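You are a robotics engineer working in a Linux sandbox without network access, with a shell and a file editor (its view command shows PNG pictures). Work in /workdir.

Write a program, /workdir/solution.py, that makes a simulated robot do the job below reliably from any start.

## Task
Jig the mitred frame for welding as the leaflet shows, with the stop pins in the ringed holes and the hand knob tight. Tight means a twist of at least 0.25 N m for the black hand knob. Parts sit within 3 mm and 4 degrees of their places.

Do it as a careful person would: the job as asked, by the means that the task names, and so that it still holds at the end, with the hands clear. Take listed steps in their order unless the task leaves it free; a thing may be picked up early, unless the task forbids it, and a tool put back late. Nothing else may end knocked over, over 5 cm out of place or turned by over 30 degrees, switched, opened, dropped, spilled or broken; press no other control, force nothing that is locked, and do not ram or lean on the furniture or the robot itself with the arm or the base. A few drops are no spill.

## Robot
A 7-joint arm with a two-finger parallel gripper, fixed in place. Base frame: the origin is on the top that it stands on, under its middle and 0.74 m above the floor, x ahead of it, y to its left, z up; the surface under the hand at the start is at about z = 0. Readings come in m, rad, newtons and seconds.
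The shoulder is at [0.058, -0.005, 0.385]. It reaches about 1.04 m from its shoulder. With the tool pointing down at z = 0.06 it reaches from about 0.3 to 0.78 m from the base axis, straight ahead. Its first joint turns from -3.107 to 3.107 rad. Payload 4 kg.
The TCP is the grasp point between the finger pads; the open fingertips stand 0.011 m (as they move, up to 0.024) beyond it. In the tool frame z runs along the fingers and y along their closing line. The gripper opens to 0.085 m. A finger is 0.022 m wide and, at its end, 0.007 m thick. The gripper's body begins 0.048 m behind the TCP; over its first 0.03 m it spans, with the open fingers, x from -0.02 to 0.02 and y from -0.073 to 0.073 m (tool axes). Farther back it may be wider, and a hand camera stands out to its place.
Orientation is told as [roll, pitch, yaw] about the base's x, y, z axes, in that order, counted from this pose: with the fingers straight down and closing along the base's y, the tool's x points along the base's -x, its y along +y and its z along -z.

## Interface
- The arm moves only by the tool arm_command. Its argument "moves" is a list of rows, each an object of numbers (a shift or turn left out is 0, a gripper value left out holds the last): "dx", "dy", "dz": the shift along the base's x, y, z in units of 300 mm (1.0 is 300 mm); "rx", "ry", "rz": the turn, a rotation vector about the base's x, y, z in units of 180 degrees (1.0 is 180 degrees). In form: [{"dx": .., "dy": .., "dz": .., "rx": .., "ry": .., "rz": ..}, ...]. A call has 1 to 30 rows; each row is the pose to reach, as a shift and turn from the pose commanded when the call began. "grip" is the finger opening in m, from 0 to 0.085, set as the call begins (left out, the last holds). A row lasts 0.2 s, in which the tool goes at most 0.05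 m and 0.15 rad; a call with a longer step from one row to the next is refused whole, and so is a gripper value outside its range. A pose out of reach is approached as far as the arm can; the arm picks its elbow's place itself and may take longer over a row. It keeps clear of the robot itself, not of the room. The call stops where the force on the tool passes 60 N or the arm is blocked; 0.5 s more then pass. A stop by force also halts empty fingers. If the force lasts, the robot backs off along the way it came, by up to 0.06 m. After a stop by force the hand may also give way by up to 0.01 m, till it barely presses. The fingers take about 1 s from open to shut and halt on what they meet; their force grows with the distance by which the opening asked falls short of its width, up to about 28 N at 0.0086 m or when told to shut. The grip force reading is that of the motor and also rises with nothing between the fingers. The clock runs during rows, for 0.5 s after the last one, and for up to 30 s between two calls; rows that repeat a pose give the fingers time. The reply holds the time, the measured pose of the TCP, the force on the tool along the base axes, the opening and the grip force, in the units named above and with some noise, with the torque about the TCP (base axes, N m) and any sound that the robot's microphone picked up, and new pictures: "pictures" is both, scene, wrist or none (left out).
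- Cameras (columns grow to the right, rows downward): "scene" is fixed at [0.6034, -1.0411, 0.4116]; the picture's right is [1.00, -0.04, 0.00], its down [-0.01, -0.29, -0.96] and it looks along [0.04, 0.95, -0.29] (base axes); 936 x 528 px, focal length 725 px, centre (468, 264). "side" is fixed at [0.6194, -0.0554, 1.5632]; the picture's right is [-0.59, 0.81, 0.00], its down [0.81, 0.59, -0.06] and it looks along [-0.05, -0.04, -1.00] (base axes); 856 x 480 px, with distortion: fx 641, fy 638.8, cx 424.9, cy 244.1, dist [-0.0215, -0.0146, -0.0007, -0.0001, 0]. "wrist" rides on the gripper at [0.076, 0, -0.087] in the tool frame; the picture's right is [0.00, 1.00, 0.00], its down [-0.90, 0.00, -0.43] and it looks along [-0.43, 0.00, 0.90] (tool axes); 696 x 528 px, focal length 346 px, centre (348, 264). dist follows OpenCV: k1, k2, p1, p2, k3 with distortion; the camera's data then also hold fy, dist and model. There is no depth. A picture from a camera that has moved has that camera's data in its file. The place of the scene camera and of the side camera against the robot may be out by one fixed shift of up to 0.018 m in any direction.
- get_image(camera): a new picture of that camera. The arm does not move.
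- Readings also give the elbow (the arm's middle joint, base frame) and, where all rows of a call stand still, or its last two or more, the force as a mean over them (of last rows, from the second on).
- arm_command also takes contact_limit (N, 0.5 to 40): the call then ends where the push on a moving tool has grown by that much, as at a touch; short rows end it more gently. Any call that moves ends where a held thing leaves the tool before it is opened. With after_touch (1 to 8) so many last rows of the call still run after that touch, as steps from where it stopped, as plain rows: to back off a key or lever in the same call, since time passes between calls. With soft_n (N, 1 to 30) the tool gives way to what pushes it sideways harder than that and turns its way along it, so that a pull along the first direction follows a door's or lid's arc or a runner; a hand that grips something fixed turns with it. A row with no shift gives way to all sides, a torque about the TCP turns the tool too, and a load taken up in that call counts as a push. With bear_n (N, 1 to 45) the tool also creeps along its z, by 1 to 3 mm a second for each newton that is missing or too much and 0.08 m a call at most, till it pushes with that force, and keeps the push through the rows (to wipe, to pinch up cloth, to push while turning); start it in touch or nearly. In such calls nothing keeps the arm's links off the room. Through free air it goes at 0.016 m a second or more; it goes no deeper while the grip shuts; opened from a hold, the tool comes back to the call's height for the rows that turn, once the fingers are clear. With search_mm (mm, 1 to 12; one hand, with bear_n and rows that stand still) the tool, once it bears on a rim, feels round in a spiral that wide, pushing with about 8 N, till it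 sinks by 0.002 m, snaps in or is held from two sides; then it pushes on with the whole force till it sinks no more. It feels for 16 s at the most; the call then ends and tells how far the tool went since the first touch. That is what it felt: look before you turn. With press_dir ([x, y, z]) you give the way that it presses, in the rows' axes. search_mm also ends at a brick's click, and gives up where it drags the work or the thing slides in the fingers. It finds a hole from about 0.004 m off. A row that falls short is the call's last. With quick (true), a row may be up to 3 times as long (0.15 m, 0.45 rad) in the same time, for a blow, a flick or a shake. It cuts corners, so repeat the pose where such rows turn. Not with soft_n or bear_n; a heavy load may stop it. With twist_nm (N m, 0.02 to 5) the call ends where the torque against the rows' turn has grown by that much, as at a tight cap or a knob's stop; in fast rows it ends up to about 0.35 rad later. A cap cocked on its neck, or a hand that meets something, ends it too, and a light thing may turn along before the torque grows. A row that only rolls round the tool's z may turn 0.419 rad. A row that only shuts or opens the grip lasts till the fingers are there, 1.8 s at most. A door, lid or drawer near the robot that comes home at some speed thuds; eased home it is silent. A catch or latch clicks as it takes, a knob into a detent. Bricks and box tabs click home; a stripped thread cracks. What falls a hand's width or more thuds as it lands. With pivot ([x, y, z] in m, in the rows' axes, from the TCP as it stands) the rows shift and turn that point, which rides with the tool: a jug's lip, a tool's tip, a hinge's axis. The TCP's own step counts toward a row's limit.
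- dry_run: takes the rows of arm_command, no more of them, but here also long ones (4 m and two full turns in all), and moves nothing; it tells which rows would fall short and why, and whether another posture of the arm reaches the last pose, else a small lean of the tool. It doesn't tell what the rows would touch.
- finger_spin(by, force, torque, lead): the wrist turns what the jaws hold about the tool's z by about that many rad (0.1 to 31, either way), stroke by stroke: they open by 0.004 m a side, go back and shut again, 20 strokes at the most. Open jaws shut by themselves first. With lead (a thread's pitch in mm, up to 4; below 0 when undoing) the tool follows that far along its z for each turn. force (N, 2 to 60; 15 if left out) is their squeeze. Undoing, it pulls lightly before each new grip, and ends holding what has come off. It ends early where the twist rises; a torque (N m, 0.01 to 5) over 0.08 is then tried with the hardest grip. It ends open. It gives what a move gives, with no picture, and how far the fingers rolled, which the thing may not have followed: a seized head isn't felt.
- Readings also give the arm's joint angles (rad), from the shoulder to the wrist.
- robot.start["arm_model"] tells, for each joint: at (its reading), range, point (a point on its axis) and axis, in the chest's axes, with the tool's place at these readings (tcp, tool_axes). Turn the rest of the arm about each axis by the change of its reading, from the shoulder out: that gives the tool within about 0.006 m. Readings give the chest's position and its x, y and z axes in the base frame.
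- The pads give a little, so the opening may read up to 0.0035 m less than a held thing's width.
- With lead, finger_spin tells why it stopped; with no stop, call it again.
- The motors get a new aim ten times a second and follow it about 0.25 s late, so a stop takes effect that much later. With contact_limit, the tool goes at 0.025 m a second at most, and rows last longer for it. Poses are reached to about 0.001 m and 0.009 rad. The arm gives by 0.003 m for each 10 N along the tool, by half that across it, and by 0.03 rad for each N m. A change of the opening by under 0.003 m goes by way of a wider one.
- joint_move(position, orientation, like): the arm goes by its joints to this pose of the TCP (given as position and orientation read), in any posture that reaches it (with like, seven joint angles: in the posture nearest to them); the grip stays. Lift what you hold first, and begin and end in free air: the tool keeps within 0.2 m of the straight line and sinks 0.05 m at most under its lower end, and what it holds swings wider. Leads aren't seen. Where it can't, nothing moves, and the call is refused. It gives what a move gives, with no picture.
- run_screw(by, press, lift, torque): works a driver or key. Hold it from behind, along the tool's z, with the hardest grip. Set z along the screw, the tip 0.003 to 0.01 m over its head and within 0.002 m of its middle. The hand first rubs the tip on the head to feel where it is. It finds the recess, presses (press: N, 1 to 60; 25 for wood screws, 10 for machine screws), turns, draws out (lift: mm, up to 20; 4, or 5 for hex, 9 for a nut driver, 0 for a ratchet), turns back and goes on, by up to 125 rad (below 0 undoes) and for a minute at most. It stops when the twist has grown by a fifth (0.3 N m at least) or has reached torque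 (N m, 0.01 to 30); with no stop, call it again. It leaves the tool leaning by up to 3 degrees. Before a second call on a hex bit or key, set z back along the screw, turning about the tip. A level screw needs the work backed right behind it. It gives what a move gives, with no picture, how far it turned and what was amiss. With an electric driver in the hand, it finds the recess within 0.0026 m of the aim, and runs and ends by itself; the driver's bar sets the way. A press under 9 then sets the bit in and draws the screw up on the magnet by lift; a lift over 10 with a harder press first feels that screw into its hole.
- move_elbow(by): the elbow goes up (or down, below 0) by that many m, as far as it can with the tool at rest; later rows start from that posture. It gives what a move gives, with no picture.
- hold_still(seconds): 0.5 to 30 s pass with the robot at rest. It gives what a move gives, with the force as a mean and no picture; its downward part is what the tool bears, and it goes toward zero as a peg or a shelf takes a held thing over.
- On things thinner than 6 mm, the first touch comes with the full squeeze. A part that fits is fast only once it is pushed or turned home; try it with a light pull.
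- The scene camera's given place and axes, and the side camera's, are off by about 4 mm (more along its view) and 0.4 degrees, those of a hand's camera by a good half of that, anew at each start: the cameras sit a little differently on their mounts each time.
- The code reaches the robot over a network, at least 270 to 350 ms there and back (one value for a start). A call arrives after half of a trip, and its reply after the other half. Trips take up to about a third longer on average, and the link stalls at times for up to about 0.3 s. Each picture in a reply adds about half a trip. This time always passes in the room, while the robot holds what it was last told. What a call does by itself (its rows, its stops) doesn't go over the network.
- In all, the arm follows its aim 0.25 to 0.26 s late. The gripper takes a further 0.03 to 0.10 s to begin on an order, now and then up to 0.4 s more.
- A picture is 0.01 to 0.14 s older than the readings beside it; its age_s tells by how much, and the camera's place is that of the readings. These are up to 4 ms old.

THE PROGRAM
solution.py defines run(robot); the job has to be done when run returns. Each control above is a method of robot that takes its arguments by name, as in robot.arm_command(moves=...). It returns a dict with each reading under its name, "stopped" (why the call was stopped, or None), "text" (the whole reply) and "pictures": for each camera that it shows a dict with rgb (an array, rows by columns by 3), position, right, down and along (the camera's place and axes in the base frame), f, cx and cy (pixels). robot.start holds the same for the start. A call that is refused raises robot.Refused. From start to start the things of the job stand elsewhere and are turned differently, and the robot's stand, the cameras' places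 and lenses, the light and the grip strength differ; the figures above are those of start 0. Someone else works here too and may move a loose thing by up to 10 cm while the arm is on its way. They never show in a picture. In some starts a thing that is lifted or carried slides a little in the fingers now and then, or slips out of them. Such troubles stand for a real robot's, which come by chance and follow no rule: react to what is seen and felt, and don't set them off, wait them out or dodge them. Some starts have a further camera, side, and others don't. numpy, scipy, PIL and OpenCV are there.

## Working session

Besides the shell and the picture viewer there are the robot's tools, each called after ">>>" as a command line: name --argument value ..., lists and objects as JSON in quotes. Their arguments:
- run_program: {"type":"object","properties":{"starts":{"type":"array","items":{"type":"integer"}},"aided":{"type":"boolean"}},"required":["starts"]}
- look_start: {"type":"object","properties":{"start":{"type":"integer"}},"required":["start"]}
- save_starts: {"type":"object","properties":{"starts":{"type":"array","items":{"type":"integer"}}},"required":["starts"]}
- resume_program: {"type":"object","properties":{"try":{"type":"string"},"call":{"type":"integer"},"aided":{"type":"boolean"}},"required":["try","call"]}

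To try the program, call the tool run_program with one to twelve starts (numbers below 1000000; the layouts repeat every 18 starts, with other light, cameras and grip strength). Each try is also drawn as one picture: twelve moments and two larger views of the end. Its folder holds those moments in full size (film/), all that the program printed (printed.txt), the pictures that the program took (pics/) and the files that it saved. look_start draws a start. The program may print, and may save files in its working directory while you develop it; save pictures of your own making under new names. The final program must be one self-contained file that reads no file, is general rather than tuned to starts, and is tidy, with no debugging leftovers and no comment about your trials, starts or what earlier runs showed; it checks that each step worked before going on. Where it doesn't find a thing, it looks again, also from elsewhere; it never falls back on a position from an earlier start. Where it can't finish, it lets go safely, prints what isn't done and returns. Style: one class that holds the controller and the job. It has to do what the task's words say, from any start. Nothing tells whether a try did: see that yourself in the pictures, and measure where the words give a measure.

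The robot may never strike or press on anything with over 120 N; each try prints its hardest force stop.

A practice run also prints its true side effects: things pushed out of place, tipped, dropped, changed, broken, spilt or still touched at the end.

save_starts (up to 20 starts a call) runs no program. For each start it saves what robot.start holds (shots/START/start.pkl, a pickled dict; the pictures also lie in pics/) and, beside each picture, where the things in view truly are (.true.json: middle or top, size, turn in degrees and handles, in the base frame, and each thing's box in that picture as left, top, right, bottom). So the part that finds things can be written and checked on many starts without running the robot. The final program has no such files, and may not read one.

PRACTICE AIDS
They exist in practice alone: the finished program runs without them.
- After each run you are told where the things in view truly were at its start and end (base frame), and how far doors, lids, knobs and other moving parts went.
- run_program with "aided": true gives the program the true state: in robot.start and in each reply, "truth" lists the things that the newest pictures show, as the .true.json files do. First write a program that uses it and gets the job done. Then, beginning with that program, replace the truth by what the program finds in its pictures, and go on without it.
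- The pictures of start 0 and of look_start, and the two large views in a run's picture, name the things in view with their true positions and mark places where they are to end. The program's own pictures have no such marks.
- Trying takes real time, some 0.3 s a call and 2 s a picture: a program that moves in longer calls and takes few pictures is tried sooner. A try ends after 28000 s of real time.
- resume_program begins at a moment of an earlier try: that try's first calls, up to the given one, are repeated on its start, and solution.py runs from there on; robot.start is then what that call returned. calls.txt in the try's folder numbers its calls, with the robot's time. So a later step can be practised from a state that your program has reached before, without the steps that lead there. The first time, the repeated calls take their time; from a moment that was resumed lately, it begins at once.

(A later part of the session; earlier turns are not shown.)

```bash
cd /workdir; cat src/f_look.py src/b_vision.py
```

```text
    # ------------------------------------------------------------ looking

    def take_view(self):
        self.follow([self.pose], pictures='wrist')
        picture = self.reading['pictures']['wrist']
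        view = SimpleNamespace(rgb=picture['rgb'], hand=self.pose, f=picture['f'],
                               centre=np.array([picture['cx'], picture['cy']]), opening=self.reading['width'])
        if self.tint is not None:
            self.develop(view)
        return view

    def look_at(self, points, span, earlier=(), part=None, rolls=np.radians(np.arange(-135, 136, 45))):
        """Take a view of the points from that far, and from a side that the earlier views lack.

        A bar's sides lie across it. A loose part that can't be looked at is given up as a false find.
        """
        centre, solids, options = points.mean(0), self.solids(part), []
        _, extents, axes = np.linalg.svd(points - centre, full_matrices=False)
        across = np.eye(3) - np.outer(axes[0], axes[0]) * (extents[0] > 4 * extents[1])
        leans = [(0, 0), (0.55, 0), (0.7, 0), (-0.55, 0)] + [0.33 * spin[:2, 0] for spin in spins(8)]
        for lean, roll in product(leans, rolls):
            eye = from_polar(heading(centre - SHOULDER), 0, 0, *lean, roll) @ self.mount
            ray = eye[:3, :3] @ unit(Z - 0.15 * Y)
            eye[:3, 3] = centre - span * ray
            tool = eye @ inverse(self.mount)
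            if np.isfinite(strain(tool)):
                x, y, z = apply(inverse(eye), points).T
                hidden = (blocked(eye[:3, 3], points, solids + placed(tool, finger_solids(self.reading['width'])))
                          | (np.abs(x) > 0.93 * z) | (np.abs(y) > 0.7 * z))
                alike = sum(np.exp((unit(across @ ray) @ unit(across @ (centre - view.eye[:3, 3])) - 1) / 0.1)
                            for view in earlier)
                travel = effort(self.pose, tool) + abs(polar(tool)[5] - polar(self.pose)[5]) / 6
                cost = travel + 0.4 * strain(tool) + 1.5 * (1 + ray[2]) + 3 * hidden.mean() + 1.5 * alike
                options.append((cost, tool))
        for _, tool in sorted(options, key=itemgetter(0))[:25]:
            if self.room([tool], self.moving_points(), self.solids()) > 0.02:
                stops = self.route(tool, self.moving_points())
                if stops is not None and self.feasible(stops):
                    self.sweep(stops)
                    return self.take_view()
        if part and part.slot is None:
            self.forget(part)
        raise Trouble('no place to look from was found')

    def scan(self):
        """Take views all round the bench from above anything that stands on it, each time from other places."""
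        side = 1 if self.pose[1, 3] > 0 else -1
        azimuths, rings = SCANS[self.scans % len(SCANS)]
        places = [np.array([sense * side * azimuth, *ring, 0, 0])
                  for ring, sense in zip(rings, (-1, 1)) for azimuth in np.radians(azimuths)]
        self.scans += 1
        self.unwind(places[0])
        views = []
        for place in places:
            self.sweep([polar(self.pose), place])
            views.append(self.take_view())
        return views

    def survey(self):
        """Build the model of the bench."""
        self.parts, self.fixtures = [], {'stand': STAND}
        views = self.scan()
        self.tint = table_tint([view.rgb for view in views])
        for view in views:
            self.develop(view)
        self.find_plate(views)
        self.calibrate(views)
        self.find_leaflet(views)
        self.find_bench(views)
        rings = apply(self.plate, np.insert(RINGED_HOLES, 2, 0, 1))
        for roll in np.radians((120, 40, -40, -120)):
            views.append(self.look_at(rings, 0.29, rolls=[roll, 0.75 * roll]))
        self.calibrate(views)
        self.find_rack(views)
        self.seek(views)
        self.counted = len(self.parts)
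        if any(map(self.lacking, PARTS)):
            self.search()
        if not any(map(self.lacking, PARTS)):
            self.find_clutter(views)

    def forget(self, part):
        self.parts = [other for other in self.parts if other is not part]

    def doubtful(self, views, part):
        """Whether the views show a part's place, and its colour or its outline isn't there."""
        share, seen = self.support(views, part.kind, part.pose, part)
        if seen < 0.5 or share < 0.6:
            return seen >= 0.5
        shape, sifted = shape_at(part.kind, part.pose), self.sifted(views, part.kind, part)
        pose, share, seen = fit(sifted, shape.hulls, shape.colour, part.pose, LEVEL, 0.003, self.solids(part))
        return seen > 1 and (share < 0.45 or effort(pose, part.pose) > 0.005)

    def revise(self, views, near=None, guesses=()):
        """Find anew the loose parts that seem to have been moved, and those that the model lacks. Gives the finds."""
        doubted = [part for part in self.loose() if not part.lost and self.doubtful(views, part)]
        for part in doubted:
            self.forget(part)
        known = len(self.parts)
        self.seek(views, near, [*guesses, *doubted])
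        finds = self.parts[known:]
        for part in doubted:
            if self.admits(part.kind, part.pose) and self.support(views, part.kind, part.pose)[0] > 0.6:
                self.parts.append(part)
        return finds

    def inspect(self, part):
        """Look at a part's place from two sides and find anew what lies there.

        Gives the part as it was found, or None, and the views.
        """
        shape, views = MODELS[part.kind], []
        points = apply(part.pose, np.vstack(shape.hulls))
        if part.lost:
            points = np.r_[points[:, :2].mean(0), self.table + 0.03] + face(0.08, 0.08, 0)
        for _ in range(2):
            views.append(self.look_at(points, 0.3 if part.lost else 0.2 + 0.3 * np.ptp(shape.skin[:, 0]), views, part))
        self.forget(part)
        found = min((other for other in self.revise(views, part.pose[:2, 3], [part]) if other.kind == part.kind),
                    key=lambda other: np.linalg.norm(other.pose[:3, 3] - part.pose[:3, 3]), default=None)
        if found and found.kind in TUBES and not self.shows_mitres(found, views):
            self.refit_tube(found, views)
        return found, views

    def search(self):
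        """Look all over the bench for the parts that are missing."""
        self.revise(self.scan())
        self.counted = len(self.parts)

    def see_held(self):
        """Measure whether the held part has slid or swung between the fingers."""
        kind, shape = self.held.kind, shape_at(self.held.kind, self.pose @ self.hold)
        view, = self.sifted([self.take_view()], kind)
        hulls = [apply(inverse(PADS) @ self.hold, hull) for hull in shape.hulls]
        pads, best, merit = self.pose @ PADS, None, 0.4
        swung = [(pads @ shift(slide) @ turn(Y * swing), IN_HAND, pads[:3, :3])
                 for slide, swing in product((0, 0.007, -0.007), np.radians((0, 12, -12, 28, -28)))]
        sagged = [(shift(z=-sag) @ pads, SAGGING, np.eye(3)) for sag in (0.007, 0.016)]
        for start, spread, axes in swung[:1] + sagged + swung[1:]:
            pose, share, _ = fit([view], hulls, shape.colour, start, spread, 0.005, (), axes)
            share *= self.support([view], kind, pose @ inverse(PADS) @ self.hold)[0]
            if share > merit:
                best, merit = inverse(self.pose) @ pose, share + 0.1
        self.noted2(best, merit)  #dev
        if best is not None and np.any(np.abs(difference(PADS, best)[[0, 2, 4]]) > (0.0015, 0.002, 0.05)):
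            self.hold = best @ inverse(PADS) @ self.hold


# ---------------------------------------------------------------- vision

def log_colours(rgb):
    """Log red/green, log blue/green and log green: the first two don't change with shade."""
    red, green, blue = np.moveaxis(np.log(cv2.GaussianBlur(rgb.astype(np.float32), (0, 0), 0.7) + 6), -1, 0)
    return red - green, blue - green, green


def table_tint(pictures):
    """The commonest tint among the well lit pixels, which is that of the table."""
    redness, blueness, light = np.concatenate([np.reshape(log_colours(rgb[::4, ::4]), (3, -1)) for rgb in pictures], 1)
    tints = np.c_[redness, blueness][light > np.log(70)]
    counts, reds, blues = np.histogram2d(*tints.T, bins=50, range=((-0.4, 0.6), (-0.8, 0.2)))
    i, j = np.unravel_index(np.argmax(cv2.blur(counts, (3, 3))), counts.shape)
    return np.median(tints[np.hypot(*(tints - (reds[i], blues[j])).T) < 0.08], 0)


def colour_maps(rgb, tint, plate):
    """For each colour of thing a mask of its pixels, and a map that falls off at its edges.

    Within the pixels of the plate, grey things are told by how they differ from it.
    """
    redness, blueness, light = log_colours(rgb)
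    lit, white, creamy = light > np.log(22), light > np.log(225), blueness < min(-0.08, tint[1] + 0.15)
    redness, blueness = redness - tint[0], blueness - tint[1]
    table = (np.hypot(redness, blueness) < 0.07) & (light > np.log(60))
    light = light - (np.median(light[table]) if table.sum() > 2000 else np.log(160))
    grey = (blueness > 0.12) & (redness < -0.045)
    glare = creamy & (rgb[..., 1] > np.where(light > 0.3, 228, 244))
    brass = ((blueness < -0.16) | glare) & (redness < 0.28) & lit
    hue = cv2.GaussianBlur(blueness - redness + 0.02 * light, (0, 0), 1.0)
    bare = plate * np.clip((hue - np.median(hue[plate & grey])) / 0.06 + 1.05, 0, 1) if (plate & grey).any() else 0.0
    shaded = plate & (light < np.percentile(light[plate], 35) + 0.45) if plate.any() else plate
    black, steel = (grey | (light < -1.3)) & (bare < 0.5), grey & (light > -0.7)
    hub = binary_fill_holes(brass | ((light > 0.25) & ~grey | (rgb.min(-1) > 225)) & ~table)
    glossy = cv2.morphologyEx(np.uint8(black), cv2.MORPH_CLOSE, np.ones((7, 7))) > 0
    masks = {'table': table, 'brass': brass | (binary_fill_holes(brass) & white), 'steel': steel,
             'bright': steel & ~shaded, 'black': glossy & ~brass, 'hub': hub, 'knob': black | hub,
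             'pale': grey & (light > -0.35), 'red': (redness > 0.33) & (blueness > -0.3) & lit,
             'ring': (blueness < 0.13) & (light > -0.7),
             'brown': (blueness + 0.4 * redness > 0.06) & (np.abs(redness - 0.06) < 0.13) & (light > -1.6)}
    greyness = np.clip(blueness / 0.25, 0, 1)
    return masks, dict(masks, steel=np.float16(greyness + 1.5 * light),
                       black=np.float16(np.where(plate, 3 - 2 * bare - 2 * brass, greyness - 1.8 * light)),
                       red=np.float16(masks['red'] * np.clip(2 + light, 0, 1.5)))


def project(view, points):
    """Pixel places and depths of points; those behind the camera land far outside the picture."""
    local = apply(inverse(view.eye), points)
    depth = local[..., 2:]
    return np.where(depth > 0.01, view.centre + view.f * local[..., :2] / np.maximum(depth, 0.01), -1e5), depth[..., 0]


def sample(image, pixels):
    """The nearest pixels' values, and 0 outside the picture."""
    u, v = np.moveaxis(np.rint(pixels).astype(int), -1, 0)
    inside = (u >= 0) & (u < image.shape[1]) & (v >= 0) & (v < image.shape[0])
    return image[np.where(inside, v, 0), np.where(inside, u, 0)] * inside


def covered(view, solids, grow=2):
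    """The pixels that the solids cover."""
    mask = np.zeros(view.rgb.shape[:2], np.uint8)
    for solid in solids:
        pixels, depth = project(view, skin([solid], max(solid[1].max() / 4, 0.008)))
        if (depth > 0.01).sum() > 2:
            cv2.fillConvexPoly(mask, cv2.convexHull(np.rint(pixels[depth > 0.01]).astype(np.int32)), 1)
    return cv2.dilate(mask, np.ones((2 * grow + 1, 2 * grow + 1), np.uint8)) > 0


def apart(view, solids):
    """The view with the pixels that show the solids left out."""
    return SimpleNamespace(**{**vars(view), 'clear': view.clear & ~covered(view, solids, 1)})


def votes(view, colour, lookalikes, screens):
    """+1 where a pixel has the colour, -1 where it hasn't, and 0 where it can't tell."""
    coloured = view.masks[colour]
    unsure = ~view.clear | covered(view, lookalikes) | (covered(view, screens) & ~coloured)
    return np.where(unsure, 0, np.where(coloured, 1, -1)).astype(np.int8)


def evidence(views, ballots, points):
    """The mean vote, from -1 to 1, of the views that can tell about each point."""
    cast = np.array([sample(ballot, project(view, points)[0]) for view, ballot in zip(views, ballots)])
    return cast.sum(0) / np.maximum(np.abs(cast).sum(0), 1)


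def ring_centres(view, height):
    """Where the yellow rings in a view lie, if they lie at that height."""
    contours, links = cv2.findContours(view.masks['brass'].astype(np.uint8), cv2.RETR_CCOMP, cv2.CHAIN_APPROX_NONE)
    centres = []
    for contour, link in zip(contours, links[0] if contours else ()):
        if link[2] >= 0:
            rays = np.c_[(contour[:, 0] - view.centre) / view.f, np.ones(len(contour))] @ view.eye[:3, :3].T
            rim = view.eye[:2, 3] + rays[:, :2] * (height - view.eye[2, 3]) / rays[:, 2:]
            if np.abs(np.hypot(*(rim - rim.mean(0)).T) - 0.0165).max() < 0.004:
                centres.append(rim.mean(0))
    return centres


def lattice(low, high, cell):
    """A grid of level places, indexed by x and then y."""
    return np.stack(np.meshgrid(*(np.arange(a, b, cell) for a, b in zip(low, high)), indexing='ij'), -1)


def rectangle(pose, half_x, half_y):
    """The corners, in turn, of a level rectangle about a pose."""
    return apply(pose, face(half_x, half_y, 0)[[0, 2, 3, 1]])[:, :2]


def inset(polygon, places):
    """How far inside a convex polygon the places lie."""
    outward = unit((np.roll(polygon, -1, 0) - polygon)[:, ::-1] * (1, -1))
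    return np.min(np.sum(polygon * outward, 1) - places[..., :2] @ outward.T, -1)


def footprints(views, ballots, size, heights, area, near=None, cell=0.003):
    """Yield level poses in the area, best first, at which a prism of that size and span of heights fits the votes."""
    low, high = area.min(0), area.max(0)
    if near is not None:
        low, high = np.clip(near - 0.17, low, high), np.clip(near + 0.17, low, high)
    grid = lattice(low - size[0] / 2, high + size[0] / 2, cell)
    found = np.min([evidence(views, ballots, np.insert(grid, 2, z, -1)) for z in heights], 0)
    half = np.array(size) / 2
    stride = max(1, int(half[1] / cell / 4) + 1)
    seeds = np.argwhere(cv2.blur(found, (2 * stride + 1,) * 2)[::stride, ::stride] > 0.3) * stride
    seeds = seeds[inset(area, grid[seeds[:, 0], seeds[:, 1]]) > 0.035]
    along, across = np.linspace(-1, 1, 4 + int(half[0] / half[1])), np.linspace(-1, 1, 4)
    inside = np.array(list(product(along, across))) * (half - min(0.35 * half[1], 0.007))
    around = np.array([(a, s) for a in along for s in (-1, 1)] + [(s, a) for a in 2 * list(across) for s in (-1, 1)])
    around = np.where(np.abs(around) == 1, around * (half + 0.008), around * half)
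    yaws = np.linspace(0, np.pi, 1 if size[0] == size[1] else int(half[0] / 0.0025), endpoint=False)
    scores = np.zeros((len(seeds), len(yaws)))
    for i, yaw in enumerate(yaws):
        axes = turn(Z * yaw)[:2, :2].T / cell
        scores[:, i] = (sample(found.T, seeds[:, None] + inside @ axes).mean(1)
                        - 0.7 * np.maximum(sample(found.T, seeds[:, None] + around @ axes), 0).mean(1))
    places = grid[seeds[:, 0], seeds[:, 1]]
    while scores.size and scores.max() > 0.35:
        seed, i = np.unravel_index(scores.argmax(), scores.shape)
        pose = shift(*places[seed]) @ turn(Z * yaws[i])
        scores[(np.abs((places - places[seed]) @ pose[:2, :2]) < half + 0.005).all(1)] = 0
        yield pose


def outline(view, hulls, pose, spacing=3.0):
    """Points along a thing's outline in the picture, the outward pixel normals there, and the hulls they lie on."""
    shapes = []
    for hull in hulls:
        corners = apply(pose, hull)
        pixels, depth = project(view, corners)
        if depth.min() < 0.011:
            return np.zeros((0, 3)), np.zeros((0, 2)), np.zeros(0, int)
        order = cv2.convexHull(pixels.astype(np.float32), returnPoints=False)[:, 0]
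        order = np.r_[order, order[0]]
        sides = np.diff(pixels[order], axis=0)
        shapes.append((corners[order], pixels[order][:-1], np.hypot(*sides.T), unit(sides[:, ::-1] * (1, -1))))
    points, normals = [], []
    for shape in shapes:
        corners, _, lengths, outward = shape
        run = np.r_[0, np.cumsum(lengths)]
        at = np.arange(spacing / 2, run[-1], max(spacing, run[-1] / 400))
        side = np.searchsorted(run, at) - 1
        here = corners[side] + ((at - run[side]) / lengths[side])[:, None] * (corners[side + 1] - corners[side])
        free = np.ones(len(at), bool)
        for other in shapes:
            if other is not shape:
                free &= ((project(view, here)[0][:, None] - other[1]) * other[3]).sum(-1).max(1) > 1.5
        points.append(here[free])
        normals.append(outward[side][free])
    return np.vstack(points), np.vstack(normals), np.repeat(range(len(hulls)), list(map(len, points)))


def edges(view, hulls, colour, pose, reach, screens):
    """Seek the real edge across the expected outline, with one colour for all hulls or one for each.

    Gives the visible outline points, the direction in space in which each shows a shift, how far
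    off the edge was found (nan where none was), the size of a pixel there, and the visible share.
    """
    points, normals, pieces = outline(view, hulls, pose)
    pixels, depth = project(view, points)
    seen = sample(view.clear, pixels - 4 * normals) & sample(view.clear, pixels + 4 * normals)
    seen[seen] = ~blocked(view.eye[:3, 3], points[seen], screens)
    points, normals, pixels, grain = points[seen], normals[seen], pixels[seen], depth[seen] / view.f
    if not seen.any():
        return points, points, grain, grain, 0.0

    def profile(image, offsets):
        places = pixels[:, None] + offsets[..., None] * normals[:, None]
        return map_coordinates(image, (places[..., 1], places[..., 0]), np.float32, order=1, mode='nearest')

    span = max(2.5, reach / np.median(grain))
    offsets = np.arange(-span - 2.5, span + 2.75, 0.5)
    colours = np.broadcast_to(colour, len(hulls))[pieces[seen], None]
    level = sum(profile(view.maps[name].astype(np.float32), offsets[None]) * (colours == name)
                for name in np.unique(colours))
    drop = (level[:, :-10] + level[:, 2:-8] - level[:, 8:-2] - level[:, 10:]) / 2
    best = np.argmax(drop * (1 - 0.35 * np.abs(offsets[5:-5]) / span), 1)
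    found = drop[np.arange(len(best)), best] > 0.5
    offset = offsets[5:-5][best]
    near = np.arange(-2.5, 2.6, 0.5)
    for _ in range(2):
        rgb = np.stack([profile(view.rgb[..., c], offset[:, None] + near) for c in range(3)], -1)
        change = unit(rgb[:, -3:].sum(1) - rgb[:, :3].sum(1))
        slope = np.maximum(np.sum(np.diff(rgb, axis=1) * change[:, None], -1), 1e-3) ** 2
        offset = offset + slope @ (near[1:] - 0.25) / slope.sum(1)
    lean = np.sum(normals * (pixels - view.centre), 1) / view.f
    directions = np.c_[normals, -lean] @ view.eye[:3, :3].T
    return points, directions, np.where(found, offset * grain, np.nan), grain, seen.mean()


def robust_step(rows, misses, grain, reach, spread, so_far):
    """The least squares step for edge misses, blind to outliers and held by a prior of that spread."""
    found = np.isfinite(misses)
    rows, misses, noise = rows[found], misses[found], 1.5 * grain[found]
    width, step = np.maximum(reach / 3, 0.7 * grain[found]), np.zeros(len(spread))
    for _ in range(4):
        weighted = rows.T / (noise ** 2 * (1 + ((misses - rows @ step) / width) ** 2) ** 2)
        step = np.linalg.solve(weighted @ rows + np.diag(spread ** -2.0), weighted @ misses - so_far / spread ** 2)
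    return step


def fit(views, hulls, colour, pose, spread, reach=0.006, screens=(), axes=np.eye(3)):
    """Fit a thing's outline to the pictures; spread is the prior on its shift and turn along the axes.

    Gives the pose, the share of the visible outline that lies on edges, and how many views' worth was visible.
    """
    total, spread = np.zeros(6), np.array(spread, float)
    for within in np.geomspace(reach, 0.0015, 5):
        found = [edges(view, hulls, colour, pose, within, screens) for view in views]
        points, directions, misses, grain = (np.concatenate([one[i] for one in found]) for i in range(4))
        rows = np.c_[directions @ axes, np.cross(points - pose[:3, 3], directions) @ axes]
        step = robust_step(rows, misses, grain, within, spread, total)
        total += step
        pose = moved(pose, np.r_[axes @ step[:3], axes @ step[3:]])
    on_edge = 1 / (1 + ((np.nan_to_num(misses, nan=1.0) - rows @ step) / np.maximum(1.5 * grain, 0.0012)) ** 4)
    return pose, on_edge.sum() / max(len(on_edge), 1), sum(one[4] for one in found)


def end_share(views, hulls, pose, screens):
    """The share of a tube's two ends that lies on edges; an end out of sight counts half."""
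    found = [edges(view, hulls, 'steel', pose, 0.003, screens) for view in views]
    points, directions, misses = (np.concatenate([one[i] for one in found]) for i in range(3))
    x, y, _ = apply(inverse(pose), points).T
    sharp = np.abs(misses) < 0.0015 * np.abs(directions @ pose[:3, 0])
    ends = [sharp[(x * end > 0) & (np.abs(y) < 0.008)] for end in (1, -1)]
    return np.mean([end.mean() if len(end) > 3 else 0.5 for end in ends])


def by_mitres(views, kind, pose, screens):
    """A tube's pose moved onto its mitred ends, which show sharply even as the thin seams of the closed frame.

    An end that is open to the camera shows the edge of the tube's floor as well.
    """
    offsets, ys, drops = np.linspace(-0.008, 0.008, 65), np.linspace(-0.007, 0.007, 8)[:, None], np.zeros((2, 61))
    half = MODELS[kind].hulls[0][:, 0].max() - 0.0113
    for (row, end), view, z in product(enumerate((1, -1)), views, (0.0123, -0.0123)):
        points = apply(pose, np.stack(np.broadcast_arrays(end * (half + ys + offsets), ys, z), -1))
        pixels = project(view, points)[0]
        facing = apply(inverse(pose), view.eye[:3, 3]) @ (end, -1, 0) > half
        if z > 0 or facing and distance(apply(pose, end * half * X), screens) > 0.011:
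            seen = sample(view.clear, pixels).all(1) & ~blocked(view.eye[:3, 3], points[:, 24], screens)
            light = np.log(20 + map_coordinates(view.rgb[..., 1], pixels.transpose(2, 0, 1)[::-1], np.float32, order=1))
            drops[row] += np.sum((light[:, :-4] - light[:, 4:])[seen], 0) / len(ys)
    drops = np.maximum(drops - 0.03, 0)
    drops /= drops.max(1, keepdims=True) + 0.2
    front, back = np.meshgrid(offsets[2:-2], offsets[2:-2], indexing='ij')
    x, y = (front - back) / 2, -(front + back) / 2
    best = np.argmax(drops[0][:, None] + drops[1] - (x / 0.015) ** 2 - (y / 0.004) ** 2)
    return pose @ shift(x.flat[best], y.flat[best])
```

```bash
cd /workdir; sed -n 1,300p src/g_job.py
```

```text
    # ------------------------------------------------------------ handling

    def fits(self, tool, opening, solids, ways):
        """Whether the open hand has room at a pose and on the given ways out of it."""
        points = hand_skin(round(opening, 3))
        return (self.room([tool], points, solids) > 0.0015
                and self.room([shift(*(way * back)) @ tool for way in ways for back in (0.012, 0.026, 0.04, STAND_OFF)],
                              points, solids) > 0.0015)

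    def way_out(self, kind, pose, tool, width, solids):
        """The least level shift after which a gripped part can be lifted, as from under the plate's rim."""
        own, hand = np.insert(apply(inverse(tool) @ pose, MODELS[kind].skin), 3, 0, 1), hand_skin(width)
        beside = [solid for solid in solids if self.room([tool], own, [solid]) > -0.004]
        needed = min(self.room([tool], own, beside), 0.002) - 0.001
        steps = [np.zeros(3)]
        steps += [length * spin[:3, 0] for length in (0.0025, 0.006, 0.012, 0.022, 0.035) for spin in spins(12)]
        for margin, step in product((0.0025, 0), steps):
            slide = [shift(*(step * share)) @ tool for share in (0.3, 0.65, 1)]
            lift = [shift(z=z) @ slide[-1] for z in np.arange(0.007, 0.06, 0.007)]
            if (self.room(slide, own, beside) > needed and self.room(lift, own, beside) > needed + margin
                    and self.room(slide + lift, hand, solids) > 0.001):
                return step
        return None

    def targets(self, part, goals, costs=None):
        """How awkward each grip is at the best of a part's goals, and the best goal at which a grip has room.

        Goals that come with costs are mere places to set it down, for which a rough grip will do.
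        """
        how, solids = HANDLING[part.kind], self.solids(part)
        places = np.reshape(goals, (-1, 1, 4, 4)) @ how.tools
        rough, costs = costs is not None, strain(places) + (0 if costs is None else costs[:, None])
        if part.kind == 'knob' and any(map(self.on_stud, goals)):
            costs[places[..., 2, 2] > -0.999] = np.inf

        @lru_cache(maxsize=None)
        def goal_for(grip):
            for index in ranked(costs[:, grip])[:60]:
                tool = places[index, grip]
                if self.fits(tool, how.widths[grip] + RELEASE, solids, (Z, -tool[:3, 2])):
                    return goals[index]

        return SimpleNamespace(costs=costs.min(0, initial=np.inf), goal_for=goal_for, rough=rough)

    def grip_room(self, tool, width, opening, solids):
        """The least room that the hand has as it comes to a grip and shuts."""
        way = [tool @ shift(z=-back) for back in (0.012, 0.026, 0.04, STAND_OFF)]
        room = self.room([tool], hand_skin(opening), solids)
        if room > -0.004:
            room = min(room, self.room(way, hand_skin(opening), solids),
                       self.room([tool], hand_skin(width), solids) + 0.0003)
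        return room if np.isfinite(strain(np.array([tool, way[-1]]))).all() else -1.0

    def eased(self, tool, width, opening, solids):
        """A grip shifted and turned a little about the pads, to where the hand has the most room."""
        def varied(change):
            return (tool @ PADS @ shift(0.004 * change[0], 0, 0.003 * change[1]) @ turn(change[2:] * (0.1, 0.15, 0.1))
                    @ inverse(PADS))

        best = minimize(lambda change: -self.grip_room(varied(change), width, opening, solids), np.zeros(5),
                        method='Nelder-Mead', bounds=[(-1, 1), (-0.4, 1), (-1, 1), (-1, 1), (-1, 1)],
                        options={'initial_simplex': 0.4 * np.eye(6, 5, -1), 'maxfev': 120})
        return varied(best.x), -best.fun

    def roomy_grips(self, part, pose, targets):
        """Yield (pose as gripped, grip, tool pose, cost) for the grips that have room, easiest first.

        Where a rough grip will do, the nearest misses follow, eased into the room that there is.
        """
        how, solids, misses = HANDLING[part.kind], self.solids(part), []
        starts = pose @ how.turns
        tools = starts[:, None] @ how.tools
        costs = strain(tools) + how.costs + targets.costs
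        for failure in self.failures:
            costs += 0.6 * np.exp(-np.sum(((tools - failure)[..., :3, :] * (2, 2, 2, 40)) ** 2, (-1, -2)))
        for start, grip in zip(*np.unravel_index(ranked(costs), costs.shape)):
            room = self.grip_room(tools[start, grip], how.widths[grip], how.openings[grip], solids)
            if room > 0.0015:
                yield starts[start], grip, tools[start, grip], costs[start, grip]
            elif room > -0.004 and targets.rough:
                misses.append((0.0005 * costs[start, grip] - room, start, grip))
        for _, start, grip in islice((miss for miss in sorted(misses) if targets.goal_for(miss[2]) is not None), 12):
            tool, room = self.eased(tools[start, grip], how.widths[grip], how.openings[grip], solids)
            if room > 0.0012:
                yield starts[start], grip, tool, costs[start, grip]

    def plans(self, part, pose, targets):
        """Yield, easiest first, the grips that suit both a part at this pose and one of its targets."""
        how, stuck = HANDLING[part.kind], 0
        for start, grip, tool, cost in self.roomy_grips(part, pose, targets):
            if targets.goal_for(grip) is not None:
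                slide = self.way_out(part.kind, pose, tool, how.widths[grip], self.solids(part))
                if slide is not None:
                    yield SimpleNamespace(start=start, tool=tool, before=tool @ shift(z=-STAND_OFF), slide=slide,
                                          width=how.widths[grip], opening=how.openings[grip],
                                          goal=targets.goal_for(grip), cost=cost)
                stuck += slide is None
                if stuck > 25:
                    return

    def plan(self, part, targets):
        """The easiest grip on a part that the robot itself expects to get through with, or None."""
        for plan in islice(self.plans(part, part.pose, targets), 25):
            place = plan.goal @ inverse(plan.start) @ plan.tool
            stops = [plan.before, plan.tool, shift(z=0.08) @ plan.tool, shift(z=0.06) @ place, place]
            if self.feasible(polar(np.array(stops))):
                return plan
        return None

    def confirm(self, part, views):
        """Look once more from close by, as the part may have been moved meanwhile.

        A tube mirrors the dark hand there. Where a part was doubted before and yet found again, the
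        views from farther off are trusted.
        """
        view, pose = self.take_view(), part.pose
        view.masks['steel'] |= view.masks['black']
        if not part.on_side:
            sifted = self.sifted(views + [view], part.kind, part)
            pose = self.measure(sifted, part.kind, pose, self.solids(part), 0.004)[0]
        share, seen = self.support([view], part.kind, part.pose, part)
        if (share > 0.75 or seen < 0.2) and np.linalg.norm((pose - part.pose)[:3, 3]) < 0.006:
            part.pose = pose
        elif sum(np.linalg.norm((doubt - part.pose)[:3, 3]) < 0.012 for doubt in self.doubts) < 2:
            self.doubts.append(part.pose)
            raise Trouble(f'the {part.kind} is no longer where it was')

    def reach_for(self, part, views, targets):
        """Put the open fingers round a part so that it can be taken to one of its targets. Gives the plan, or None."""
        plan = self.plan(part, targets)
        if plan is None:
            return None
        self.travel(plan.before, plan.opening)
        self.confirm(part, views)
        plan = self.plan(part, targets)
        if plan is None:
            return None
        self.failures.append(plan.tool)
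        if effort(self.pose, plan.before) > 0.004 or abs(self.reading['width'] - plan.opening) > 0.002:
            self.travel(plan.before, plan.opening)
        self.settle(plan.before, (plan.opening - plan.width) / 6)
        self.engaged = True
        if not self.creep(plan.tool):
            raise Trouble(f'the fingers met something on the way to the {part.kind}')
        self.settle(plan.tool)
        self.hold, self.width = inverse(plan.tool) @ plan.start, plan.width
        self.hold[[0, 2], 3] = (inverse(self.pose) @ plan.start)[[0, 2], 3]
        return plan

    def take_hold(self, part):
        self.follow([self.pose], grip=0.0)
        if not self.grips(part):
            raise Trouble(f'the fingers did not close on the {part.kind}')
        self.failures.pop()
        self.held, part.slot = part, None

    def pick(self, part, views, targets):
        """Grip and lift a part so that it can be taken to one of its targets. Gives that goal, or None."""
        plan = self.reach_for(part, views, targets)
        if plan is None:
            return None
        self.take_hold(part)
        if plan.slide.any():
            self.creep(shift(*plan.slide) @ shift(z=0.001) @ self.pose)
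        if not self.creep(shift(z=0.021) @ self.pose):
            raise Trouble(f'the {part.kind} caught on something')
        self.line(shift(z=0.04) @ self.pose)
        return plan.goal

    def put(self, goal, way_in):
        """Bring the held part down on a goal by touch."""
        kind = self.held.kind
        sag = 0.008 if kind in TUBES else 0.0035

        def tool_at(outward, up):
            return shift(z=up) @ goal @ shift(y=outward) @ inverse(self.hold)

        def standing_proud():
            return (self.pose @ self.hold)[2, 3] - goal[2, 3]

        self.travel(tool_at(*way_in[0]))
        for _ in range(3 if kind in SEEN_IN_HAND else 1):
            if kind in SEEN_IN_HAND:
                self.see_held()
            self.settle(tool_at(*way_in[0]), 0.0015)
            if all(self.creep(tool_at(*offsets)) for offsets in way_in[1:]):
                self.settle(tool_at(*way_in[-1]), 0.0005)
                self.line(shift(z=-way_in[-1][1] - 0.007) @ self.pose, contact_limit=7)
            if standing_proud() > sag and kind not in TUBES:
                self.follow([self.pose] * 4, bear_n=10, search_mm=4, press_dir=[0, 0, -1])
            if standing_proud() < sag:
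                return
            self.line(shift(z=way_in[0][1] - standing_proud()) @ self.pose)
        raise Trouble(f'the {kind} would not go down')

    def nudge(self, part, views, goal):
        """Slide a tube that lies almost in its slot the rest of the way. Gives whether it could be gripped."""
        if self.reach_for(part, views, self.targets(part, [goal])) is None:
            return False
        self.nudges += 1
        self.take_hold(part)
        self.settle(goal @ shift(y=-0.0003, z=0.0005) @ inverse(self.hold), 0.0004)
        return True

    def let_go(self):
        """Open the fingers on a part that is down."""
        part, self.held = self.held, None
        part.pose = self.pose @ self.hold
        self.open_to(self.reading['width'] + RELEASE)

    def back_off(self):
        self.engaged = False
        self.creep(self.pose @ shift(z=-0.02))
        self.line(self.pose @ shift(z=0.02 - STAND_OFF))

    def free_spots(self, part):
        """Poses near by in which a part would rest with room all round, and how awkward its way on from each is."""
        how, solids, own = HANDLING[part.kind], self.solids(part), np.insert(MODELS[part.kind].skin, 3, 0, 1)
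        grid = np.insert(lattice(self.bench.min(0), self.bench.max(0), 0.05), 2, self.table + 0.03, -1).reshape(-1, 3)
        radius, away = (np.hypot(*(grid - place)[:, :2].T) for place in (SHOULDER, part.pose[:3, 3]))
        usable = (inset(self.bench, grid) > 0.1) & (abs(radius - 0.47) < 0.15)
        usable &= (distance(grid, solids) > 0.07) & (away > 0.08)
        slots, spots, costs = self.targets(part, self.goals(part.kind)), [], []
        for place in grid[ranked(np.where(usable, away, np.inf))]:
            for spin, rest in product(spins(12), how.rests):
                spot = shift(*place[:2], self.table) @ spin @ rest
                if clearance(np.c_[apply(spot, own[:, :3]), own[:, 3]], solids, -1, 0.04) > 0.035:
                    onward = next(self.plans(part, spot, slots), None) if np.abs(rest[2, :3]).max() > 0.99 else None
                    spots.append(spot)
                    costs.append(onward.cost if onward else 5.0)
            if len(spots) > 50 * len(how.rests):
                break
        turns = how.turns[::max(len(how.turns) // 4, 1)]
        return [spot @ spin for spot in spots for spin in turns], np.repeat(costs, len(turns))

    def set_down(self, goal):
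        self.put(goal, SET_DOWN)
        self.let_go()
        self.back_off()

    def hardship(self, part, pose):
        """Roughly how hard a part would be to grip at a pose, for want of reach or of room."""
        how, radius = HANDLING[part.kind], np.hypot(*(pose[:3, 3] - SHOULDER)[:2])
        plain = np.flatnonzero(how.openings == how.openings[0])[::2]
        tools = (pose @ how.turns[::3])[:, None] @ how.tools[plain]
        costs = strain(tools) + how.costs[plain]
        tools, costs = tools[np.isfinite(costs)], costs[np.isfinite(costs)]
        if len(costs):
            room = rough_room(tools, how.openings[0], self.solids(part), self.table - 0.005)
            costs += 200 * np.maximum(0.005 - room, 0)
        return np.min(costs, initial=4.0) + 6 * max(radius - 0.72, 0.22 - radius, 0)

    def shoves(self, part):
        """Level pushes, best first, each with the part's likely pose after it.

        A bar is pushed near an end, where it swings round rather than rolls over, or else lengthwise.
        A tube would veer off when pushed on its mitre, and is drawn along by its top instead, with the tool upright.
        """
        shape, solids, options = MODELS[part.kind], self.solids(part), []
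        own, size = np.insert(shape.skin + 0.001 * part.pose[2, :3], 3, 0, 1), np.ptp(shape.skin[:, 0])
        needed = min(self.room([part.pose], own, solids), 0.004) - 0.0015
        lengthwise = turn(Z * heading(part.pose[:3, 2 if part.kind == 'pin' else 0]))
        levers = {0: (0.99 if part.kind == 'bridge' else 0, 1),
                  **both_ways({size / 2 - 0.035: (0, 0.3)} if size > 0.1 else {})}
        for spin, lever in product(spins(24), levers):
            way, pose, pushes = (lengthwise @ spin)[:3, 0], part.pose, []
            if levers[lever][0] <= abs(spin[0, 0]) <= levers[lever][1]:
                for length in np.arange(0.01, 0.175 if size > 0.1 else 0.085, 0.01):
                    arm = lever * unit(pose[:3, 0] * (1, 1, 0))
                    swing = np.cross(arm, 0.01 * way) / (lever ** 2 + (0.36 * size) ** 2)
                    pose = moved(pose, np.r_[0.01 * way - np.cross(swing, arm), swing])
                    if (abs(way @ unit(arm)) > 0.6 or inset(self.bench, pose[:3, 3]) < 0.06
                            or self.room([pose], own, solids) < needed):
                        break
                    pushes.append(SimpleNamespace(point=apply(part.pose, lever * X), way=way, length=length, after=pose,
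                                                  on_top=part.kind in TUBES and not lever))
            in_vain = sum(np.linalg.norm(point - apply(part.pose, lever * X)) < 0.015 for point in self.pushed)
            pushes = [(3 * push.length + self.hardship(part, push.after) + in_vain, push) for push in pushes[2::2]]
            options += sorted(pushes, key=itemgetter(0))[:2]
        return [push for _, push in sorted(options, key=itemgetter(0))]

    def pusher(self, part, push):
        """The tool pose from which the shut fingers make a push, on the part or just clear of it, or None."""
        shape, hand, solids, way = MODELS[part.kind], hand_skin(0.0), self.solids(part), push.way
        heights, body = apply(part.pose, shape.skin)[:, 2], placed(part.pose, shape.solids)
        backs = np.arange(0.2, 0, -0.003)
        behind = 0.004 if push.on_top else backs[np.argmax(distance(push.point - np.outer(backs, way), body) < 0.012)]
        tools = turn(Z * heading(push.point - SHOULDER)) @ STANCES[STANCES[:, 2, 2] < -0.996 * push.on_top]
        tips = face(0.011, 0.007, fingertip(0)) @ tools[:, :3, :3].transpose(0, 2, 1)
        tools[:, :2, 3] = (push.point - behind * way - tips.mean(1))[:, :2]
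        tools[:, 2, 3] = (heights.max() if push.on_top else heights.min() + 0.006) - tips[..., 2].min(1)
        askew = 1 - np.abs(unit(tools[:, :2, :2].transpose(0, 2, 1)) @ way[:2]).max(1)
        tools = tools[ranked(strain(tools) + strain(shift(*(push.length * way)) @ tools) + 2 * askew)]
        for gone in (0, push.length / 2, push.length - 0.01):
            if len(tools):
                tools = tools[rough_room(shift(*(gone * way)) @ tools, 0.0, solids, self.table) > 0.001]
        for tool in tools[:60]:
            if not push.on_top:
                low = apply(tool, hand[:, :3])
                low = low[low[:, 2] < heights.max() + 0.005] - (backs[:, None, None] - 0.01) * way
```

```bash
cd /workdir; sed -n 300,570p src/g_job.py; cat src/e_move.py
```

```text
                low = low[low[:, 2] < heights.max() + 0.005] - (backs[:, None, None] - 0.01) * way
                tool = shift(*(way * (0.01 - backs[np.argmax(distance(low, body).min(1) < 0.005) - 1]))) @ tool
            path = np.array([shift(z=z) @ tool for z in (STAND_OFF, 0.035, 0.017)]
                            + [shift(*(way * gone)) @ tool for gone in np.linspace(0, push.length + 0.006, 12)])
            if (np.isfinite(strain(path)).all() and self.room(path, hand, solids) > 0.001
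                    and self.feasible(polar(path[[0, 3, -1]]))):
                return tool
        return None

    def stroke(self, part, views, tool, step, on_top):
        """Bring the shut fingers down on a part or beside it, and draw them along. Gives whether they got down."""
        above = shift(z=STAND_OFF) @ tool
        self.travel(above, 0.0)
        self.confirm(part, views)
        self.settle(above)
        down = self.line(shift(z=-0.007) @ tool, contact_limit=4) if on_top else self.creep(tool)
        if down and on_top:
            self.line(shift(*step) @ self.pose, 0.001, bear_n=6, press_dir=[0, 0, -1])
        elif down:
            self.line(shift(*(step + 0.006 * unit(step))) @ self.pose, contact_limit=14)
            self.line(shift(*(-0.006 * unit(step))) @ self.pose)
        self.line(shift(z=STAND_OFF) @ self.pose)
        return down

    def shove(self, part, views):
        """Push a part that can't be gripped to where it can be."""
        for push in self.shoves(part):
            tool = self.pusher(part, push)
            if tool is not None:
                if self.stroke(part, views, tool, push.length * push.way, push.on_top):
                    part.pose = push.after
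                self.pushed.append(push.point)
                return
        raise Trouble(f'the {part.kind} can be neither gripped nor pushed')

    def roll_over(self, part, views):
        """Tip a tube onto its next face, with the shut fingertips on its edge. Gives whether that could be done."""
        own, solids = np.insert(MODELS[part.kind].skin + 0.002 * part.pose[2, :3], 3, 0, 1), self.solids(part)
        for side, spin in product((1, -1), spins(2)):
            way, top = side * unit(np.cross(Z, part.pose[:3, 0])), part.pose[:3, 3] + (0.0125 + fingertip(0)) * Z
            tool = shift(*(top + 0.0125 * way)) @ turn(Z * heading(part.pose[:3, 0])) @ spin @ DOWN
            path = np.array([shift(*(way * gone + Z * up)) @ tool
                             for gone, up in ((0, STAND_OFF), (0, 0), (0.033, -0.015))])
            if (abs(part.pose[2, 0]) < 0.07 and strain(path).max() < 0.6
                    and self.room(path, hand_skin(0.0), solids) > 0.004
                    and self.room([shift(*(0.035 * way)) @ part.pose], own, solids) > 0.001):
                if not self.stroke(part, views, tool, 0.033 * way, True):
                    return False
                part.pose = shift(*(0.014 * way)) @ part.pose
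                return True
        return False

    # ------------------------------------------------------------ the job

    def slot_pose(self, kind, slot):
        return self.plate @ HANDLING[kind].slots[slot]

    def open_slots(self, kind):
        taken = [part.slot for part in self.parts if part.kind == kind]
        return [slot for slot in range(MODELS[kind].count) if slot not in taken]

    def goals(self, kind):
        return [self.slot_pose(kind, slot) @ spin
                for slot, spin in product(self.open_slots(kind), HANDLING[kind].slot_turns)]

    def leeway(self, kind):
        """How far a part may sit from its slot: tubes start with a close bound, which eases with each nudge."""
        return np.minimum(HANDLING[kind].leeway * 1.1 ** self.nudges, np.maximum(HANDLING[kind].leeway, 0.002))

    def slot_of(self, kind, pose):
        """The open slot in which a part at this pose sits, or None. The knob counts only once it was felt tight."""
        for slot in self.open_slots(kind) if kind != 'knob' else ():
            error = inverse(self.slot_pose(kind, slot)) @ pose
            aligned = error[2, 2] if kind == 'pin' else abs(error[1, 1]) if kind == 'bridge' else error[1, 1]
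            if np.all(np.abs(error[:3, 3]) < self.leeway(kind)) and aligned > 0.9985:
                return slot
        return None

    def loose(self):
        return [part for part in self.parts if part.slot is None]

    def fetch(self, kind):
        """Take one more part of a kind to its place, or make it easier to take."""
        loose = [part for part in self.loose() if part.kind == kind]
        if not loose or len(self.parts) < self.counted:
            return self.search()
        chosen = min(loose, key=lambda part: (part.put_off, part.pose[2, 3] < self.plate[2, 3], part.pose[2, 2] > 0.9,
                                              np.linalg.norm((part.pose - self.pose)[:3, 3])))
        part, views = self.inspect(chosen)
        if part is None or part.slot is not None:
            return
        if kind == 'knob' and self.on_stud(part.pose):
            if self.reach_for(part, views, self.targets(part, [part.pose])) is None:
                raise Trouble('the knob is out of reach')
            return self.tighten(part)
        if part.on_side:
            return self.roll_over(part, views) or self.make_room(part, views)
        goal = min(self.goals(kind), key=lambda goal: effort(part.pose, goal))
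        if not (kind in TUBES and effort(part.pose, goal) < 0.012 and self.nudge(part, views, goal)):
            goal = self.pick(part, views, self.targets(part, self.goals(kind)))
            if goal is None:
                part.put_off = True
                if chosen.put_off or len(loose) == 1:
                    self.make_room(part, views)
                return
            self.put(goal, HANDLING[kind].way_in)
        self.let_go()
        if kind == 'knob':
            return self.tighten(part)
        self.back_off()
        part.pose, part.slot = goal, self.slot_of(kind, goal)
        if kind != 'pin':
            self.check(part)

    def move_aside(self, part, views):
        """Bring a part to where it can be gripped as its slot needs. Gives whether a grip was found."""
        goal = self.pick(part, views, self.targets(part, *self.free_spots(part)))
        if goal is not None:
            self.set_down(goal)
        return goal is not None

    def within_grasp(self, part, gone, built=(), rough=True):
        """Whether a part could be lifted, if these parts were gone and those solids were there."""
        parts, self.parts = self.parts, [other for other in self.parts if not any(other is one for one in gone)]
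        self.fixtures['built'] = list(built)
        anywhere = SimpleNamespace(costs=0, goal_for=lambda grip: part.pose, rough=rough)
        plan = next(self.plans(part, part.pose, anywhere), None)
        self.parts = parts
        del self.fixtures['built']
        return plan is not None

    def make_room(self, part, views):
        """Move a part that can't be taken to its slot, or else the loose part that is in the way."""
        if self.move_aside(part, views):
            return
        for other in self.loose():
            if (other is not part and distance(part.pose[:3, 3], placed(other.pose, MODELS[other.kind].solids)) < 0.11
                    and self.within_grasp(other, []) and self.within_grasp(part, [other])):
                other, views = self.inspect(other)
                return other and self.move_aside(other, views)
        self.shove(part, views)

    def lay_out(self):
        """Move aside what would be walled in by the time it is needed."""
        for part in self.loose():
            built = [solid for kind in PARTS[:min(PARTS.index(part.kind) + 1, 3)] for slot in HANDLING[kind].slots
                     for solid in placed(self.plate @ slot, MODELS[kind].solids)]
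            others = [other for other in self.parts if other is not part]
            if not self.within_grasp(part, others, built, False) and self.within_grasp(part, others):
                part, views = self.inspect(part)
                if part:
                    self.make_room(part, views)

    def remeasure(self, part, views):
        return self.measure_flat(self.sifted(views, part.kind, part), part.kind, part.pose, self.solids(part))

    def check(self, part):
        """Look closely at a fitted part, and count it as loose unless it sits in its slot."""
        shape = MODELS[part.kind]
        span = 0.17 + 0.25 * np.ptp(shape.skin[:, 0])
        views = [self.look_at(apply(part.pose, np.vstack(shape.hulls)), span, (), part)]
        part.pose, share, _ = self.remeasure(part, views)
        part.share = share  #dev
        part.slot = None
        if share > 0.5 and (part.kind != 'long' or self.shows_mitres(part, views)):
            part.slot = self.slot_of(part.kind, part.pose)

    def verify(self):
        """Look over all that is fitted, and look closely at whatever seems not to sit in its slot."""
        views = []
        for _ in range(2):
            views.append(self.look_at(apply(self.plate, face(0.15, 0.1, 0.02)), 0.27, views))
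        for part in [part for part in self.parts if part.slot is not None]:
            pose, share, seen = self.remeasure(part, views)
            off = np.abs(apply(inverse(self.slot_pose(part.kind, part.slot)), pose[:3, 3]))
            self.noted(part, pose, share, off, self.support(views, part.kind, pose, part))  #dev
            slack = 1.3 if self.open_slots('bridge') else 1.8
            limit = np.maximum(slack * HANDLING[part.kind].leeway, 1.2 * self.leeway(part.kind))
            if seen > 0.15 and (share < 0.4 or np.any(off > limit)):
                self.inspect(part)

    def on_stud(self, pose):
        place = apply(inverse(self.plate), pose[:3, 3])
        return np.hypot(*place[:2]) < 0.004 and place[2] > KNOB_HOME - 0.006

    def tighten(self, knob):
        """Run the knob, which stands between the open fingers, down the stud until it is tight."""
        for _ in range(6):
            stopped = self.call('finger_spin', by=25, force=20, torque=0.5, lead=1.25)
            if stopped:
                break
        knob.pose = self.pose @ self.hold
        self.back_off()
        if 'twist' not in (stopped or '') or abs(knob.pose[2, 3] - self.plate[2, 3] - KNOB_HOME) > 0.005:
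            raise Trouble('the knob did not come tight')
        knob.pose, knob.slot = self.plate @ shift(z=KNOB_HOME), 0

    def recover(self):
        """Get the hand empty and clear, and find what was dropped."""
        if self.held:
            self.line(shift(z=0.03) @ self.pose, contact_limit=10)
            if self.held.kind in SEEN_IN_HAND:
                self.see_held()
            self.held.pose = self.pose @ self.hold
            spots, costs = self.free_spots(self.held)
            tools = np.array(spots) @ inverse(self.hold)
            tight = [not self.fits(tool, self.width + RELEASE, self.solids(), [Z]) for tool in tools]
            self.set_down(spots[np.argmin(costs + strain(tools) + 10 * np.array(tight))])
        elif self.engaged and self.reading['finger_force'] > 5:
            self.open_to(min(self.reading['width'] + RELEASE, 0.085))
        if self.engaged:
            self.back_off()
        for part in [part for part in self.parts if part.lost]:
            self.inspect(part)
        self.keep_posture()

    def attempt(self, step, *arguments):
        """Carry out a step, anew after any trouble."""
        for _ in range(TRIES):
            try:
                self.recover()
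                return step(*arguments)
            except Trouble as trouble:
                print(f'{trouble}; trying again')
        raise Trouble('a step kept going wrong')

    def do_job(self):
        self.attempt(self.survey)
        self.attempt(self.lay_out)
        kind = PARTS[0]
        for _ in range(STEPS):
            if not self.open_slots('knob'):
                return
            if self.open_slots(kind):
                self.attempt(self.fetch, kind)
            else:
                self.attempt(self.verify)
                kind = next(filter(self.open_slots, PARTS))
        raise Trouble('too many steps were needed')

    def withdraw(self):
        """Leave the hand empty and well above the bench."""
        with suppress(Trouble):
            self.recover()
        with suppress(Trouble):
            if self.held:
                self.line(shift(z=-0.25) @ self.pose, contact_limit=5)
                self.let_go()
            self.creep(shift(z=0.03) @ self.pose)
            self.line(shift(z=max(0.25 - self.pose[2, 3], 0)) @ self.pose, 0.03)

    def run(self):
        try:
            self.do_job()
        except Trouble as trouble:
            print(f'Giving up: {trouble}.')
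        self.withdraw()
        undone = [f'{len(self.open_slots(kind))} {kind}' for kind in PARTS if self.open_slots(kind)]
        print(f'Not fitted: {", ".join(undone)}.' if undone else 'The frame is jigged and the knob is tight.')


def run(robot):
    FrameJigger(robot).run()
    # ------------------------------------------------------------ moving

    def call(self, control, **arguments):
        """Use one of the robot's controls and keep its readings. Gives why it was stopped, if it was."""
        try:
            self.reading = getattr(self.robot, control)(**arguments)
        except self.robot.Refused as refusal:
            raise Trouble(f'{control} was refused: {refusal}') from None
        stopped = self.reading['stopped']
        if self.held and ('left the tool' in (stopped or '') or not self.grips(self.held)):
            part, self.held = self.held, None
            part.pose, part.lost = self.pose @ self.hold, True
            raise Trouble(f'the {part.kind} slipped from the fingers')
        if control != 'move_elbow' and any(key.startswith('out of reach') for key in self.reading):
            raise Trouble('the arm fell short')
        return stopped

    def grips(self, part):
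        return abs(self.reading['width'] - self.width) < HANDLING[part.kind].play

    def rows(self, poses):
        """The rows that lead through these poses; turns go on past half a circle without a jump."""
        steps = np.array([difference(self.pose, pose) for pose in poses])
        for last, step in zip(steps[:, 3:], steps[1:, 3:]):
            if np.linalg.norm(step - last) > np.pi:
                step -= 2 * np.pi * unit(step)
        steps /= np.repeat((0.3, np.pi), 3)
        return [dict(zip(('dx', 'dy', 'dz', 'rx', 'ry', 'rz'), row)) for row in steps.tolist()]

    def follow(self, poses, **options):
        return self.call('arm_command', moves=self.rows(poses), **options)

    def line(self, target, stride=0.015, **options):
        """Go straight to a pose near by. Gives why the move was stopped, if it was."""
        step, count = difference(self.pose, target), min(1 + int(effort(self.pose, target) / stride), 29)
        return self.follow([moved(self.pose, step * min(i / count, 1)) for i in range(1, max(count, 2) + 1)], **options)

    def settle(self, target, tolerance=0.0007):
        """Trim away the arm's tracking error."""
        for gain in (1.0, 0.8, 0.7, 0.6, 0.6):
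            error = difference(self.pose, target)
            if np.linalg.norm(error * (1, 1, 0.5, 0.06, 0.06, 0.08)) < tolerance:
                return
            self.line(moved(self.pose, gain * error))

    def creep(self, target):
        """Go to a pose by a way that should be free, and stop at any touch."""
        while True:
            share = min(1.0, 0.022 / max(effort(self.pose, target), 1e-6))
            if self.line(moved(self.pose, difference(self.pose, target) * share), contact_limit=6):
                return effort(self.pose, target) < 0.003
            if share == 1.0:
                return True

    def open_to(self, opening):
        self.follow([self.pose] * 2, grip=opening)

    def moving_points(self, opening=None):
        """The skin of the hand and of what it holds, in the tool frame."""
        points = hand_skin(round(self.reading['width'] if opening is None else opening, 3))
        if self.held:
            points = np.r_[points, np.insert(apply(self.hold, MODELS[self.held.kind].skin), 3, 0, 1)]
        return points

    def room(self, poses, points, solids):
        """The least clearance of points that ride through these poses."""
        cloud = np.vstack([np.c_[apply(pose, points[:, :3]), points[:, 3]] for pose in poses])
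        return clearance(cloud, solids, self.table)

    def route(self, target, points):
        """The polar corners of a free way to the target: up, round the robot, and down. None if there is none."""
        start, end, solids = polar(self.pose), polar(target), self.solids()
        tightest = min(self.room([self.pose], points, solids), self.room([target], points, solids))
        if effort(self.pose, target) < 0.02 and tightest > 0:
            return np.array([start, end])
        for extra, tucked in product((0, 0.02, 0.04, 0.07, 0.11, 0.16, 0.22, 0.28), range(3)):
            stops = np.array([start, start, start, end, end, end])
            stops[1:5, 2] = max(start[2], end[2]) + extra
            if tucked:
                stops[2:4, 1], stops[2:4, 3:5] = np.clip(min(start[1], end[1]), 0.3, 0.36), 0
            if tucked > 1:
                stops[[1, 4], 1] = np.clip(stops[[1, 4], 1], 0.29, 0.69)
            legs = [leg(a, b, 0.016) for a, b in zip(stops, stops[1:])]
            if (np.isfinite(strain(np.array(sum(legs[1:], []))[::-1][:-4])).all()
                    and self.room(sum(legs[1:4], []), points, solids) > 0.012
                    and self.room(legs[0] + legs[4], points, solids) > min(0.008, tightest - 0.001)):
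                return stops
        return None

    def sweep(self, stops, **options):
        """Drive through polar corners, easing into each."""
        stride, batch = (0.034 if self.held else 0.043), []
        for start, end in zip(stops, stops[1:]):
            pieces = np.linspace(start, end, 2 + len(leg(start, end, stride, True)) // 26)
            for poses in (leg(a, b, stride, True) for a, b in zip(pieces, pieces[1:]) if np.abs(a - b).max() > 1e-4):
                if len(batch) + len(poses) > 28:
                    self.drive(batch, **options)
                    batch = []
                batch += poses
        self.drive(batch or [self.pose], **options)

    def drive(self, poses, **options):
        stopped = self.follow(poses + poses[-1:], **options)
        if stopped:
            raise Trouble(f'a free move was stopped: {stopped}')

    def travel(self, target, opening=None):
        """Go by a free way to a pose, and bring the fingers to an opening meanwhile."""
        points = np.r_[self.moving_points(), self.moving_points(opening)] if opening else self.moving_points()
        stops = self.route(target, points)
        if stops is None:
            raise Trouble('no free way was found')
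        self.sweep(stops, **({} if opening is None else {'grip': opening}))

    def feasible(self, stops):
        """Whether the robot itself expects to get through these polar places."""
        poses = [pose for a, b in zip([polar(self.pose), *stops], stops) if np.abs(a - b).max() > 1e-4
                 for pose in leg(a, b, 0.12)]
        try:
            return not poses or 'would fall short' not in self.robot.dry_run(moves=self.rows(poses[:30]))
        except self.robot.Refused:
            return True

    def unwind(self, place):
        """Rise over everything and go by the joints to a high polar place, with the elbow up and the wrist unturned."""
        rise = polar(self.pose)
        rise[2] = place[2]
        rise[1], rise[3:5] = np.clip(rise[1], 0.26, 0.6), rise[3:5] * (rise[3] > 0)
        self.line(shift(z=np.clip(0.2 - self.pose[2, 3], 0, 0.1)) @ self.pose, 0.03)
        with suppress(Trouble):
            self.sweep([polar(self.pose), rise], grip=0.0)
        pose = from_polar(*place)
        if self.call('joint_move', position=pose[:3, 3].tolist(), like=[float(place[0]), 0.1, 0, 1.9, 0, 1.1, 0],
                     orientation=Rotation.from_matrix((pose @ DOWN)[:3, :3]).as_euler('xyz').tolist()):
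            raise Trouble('the arm could not unwind')

    def keep_posture(self):
        """Keep the elbow up and the wrist unturned, as the reach is reckoned for that."""
        if abs(np.prod(np.sin(self.reading['joint angles'][1:3]))) > 0.2:
            self.call('move_elbow', by=0.2)
        joints = self.reading['joint angles']
        if abs(joints[4]) > 1.9 or abs(joints[2]) > 1.6:
            self.unwind([np.clip(polar(self.pose)[0], -1.1, 1.1), 0.34, 0.375, 0, 0, 0])
```

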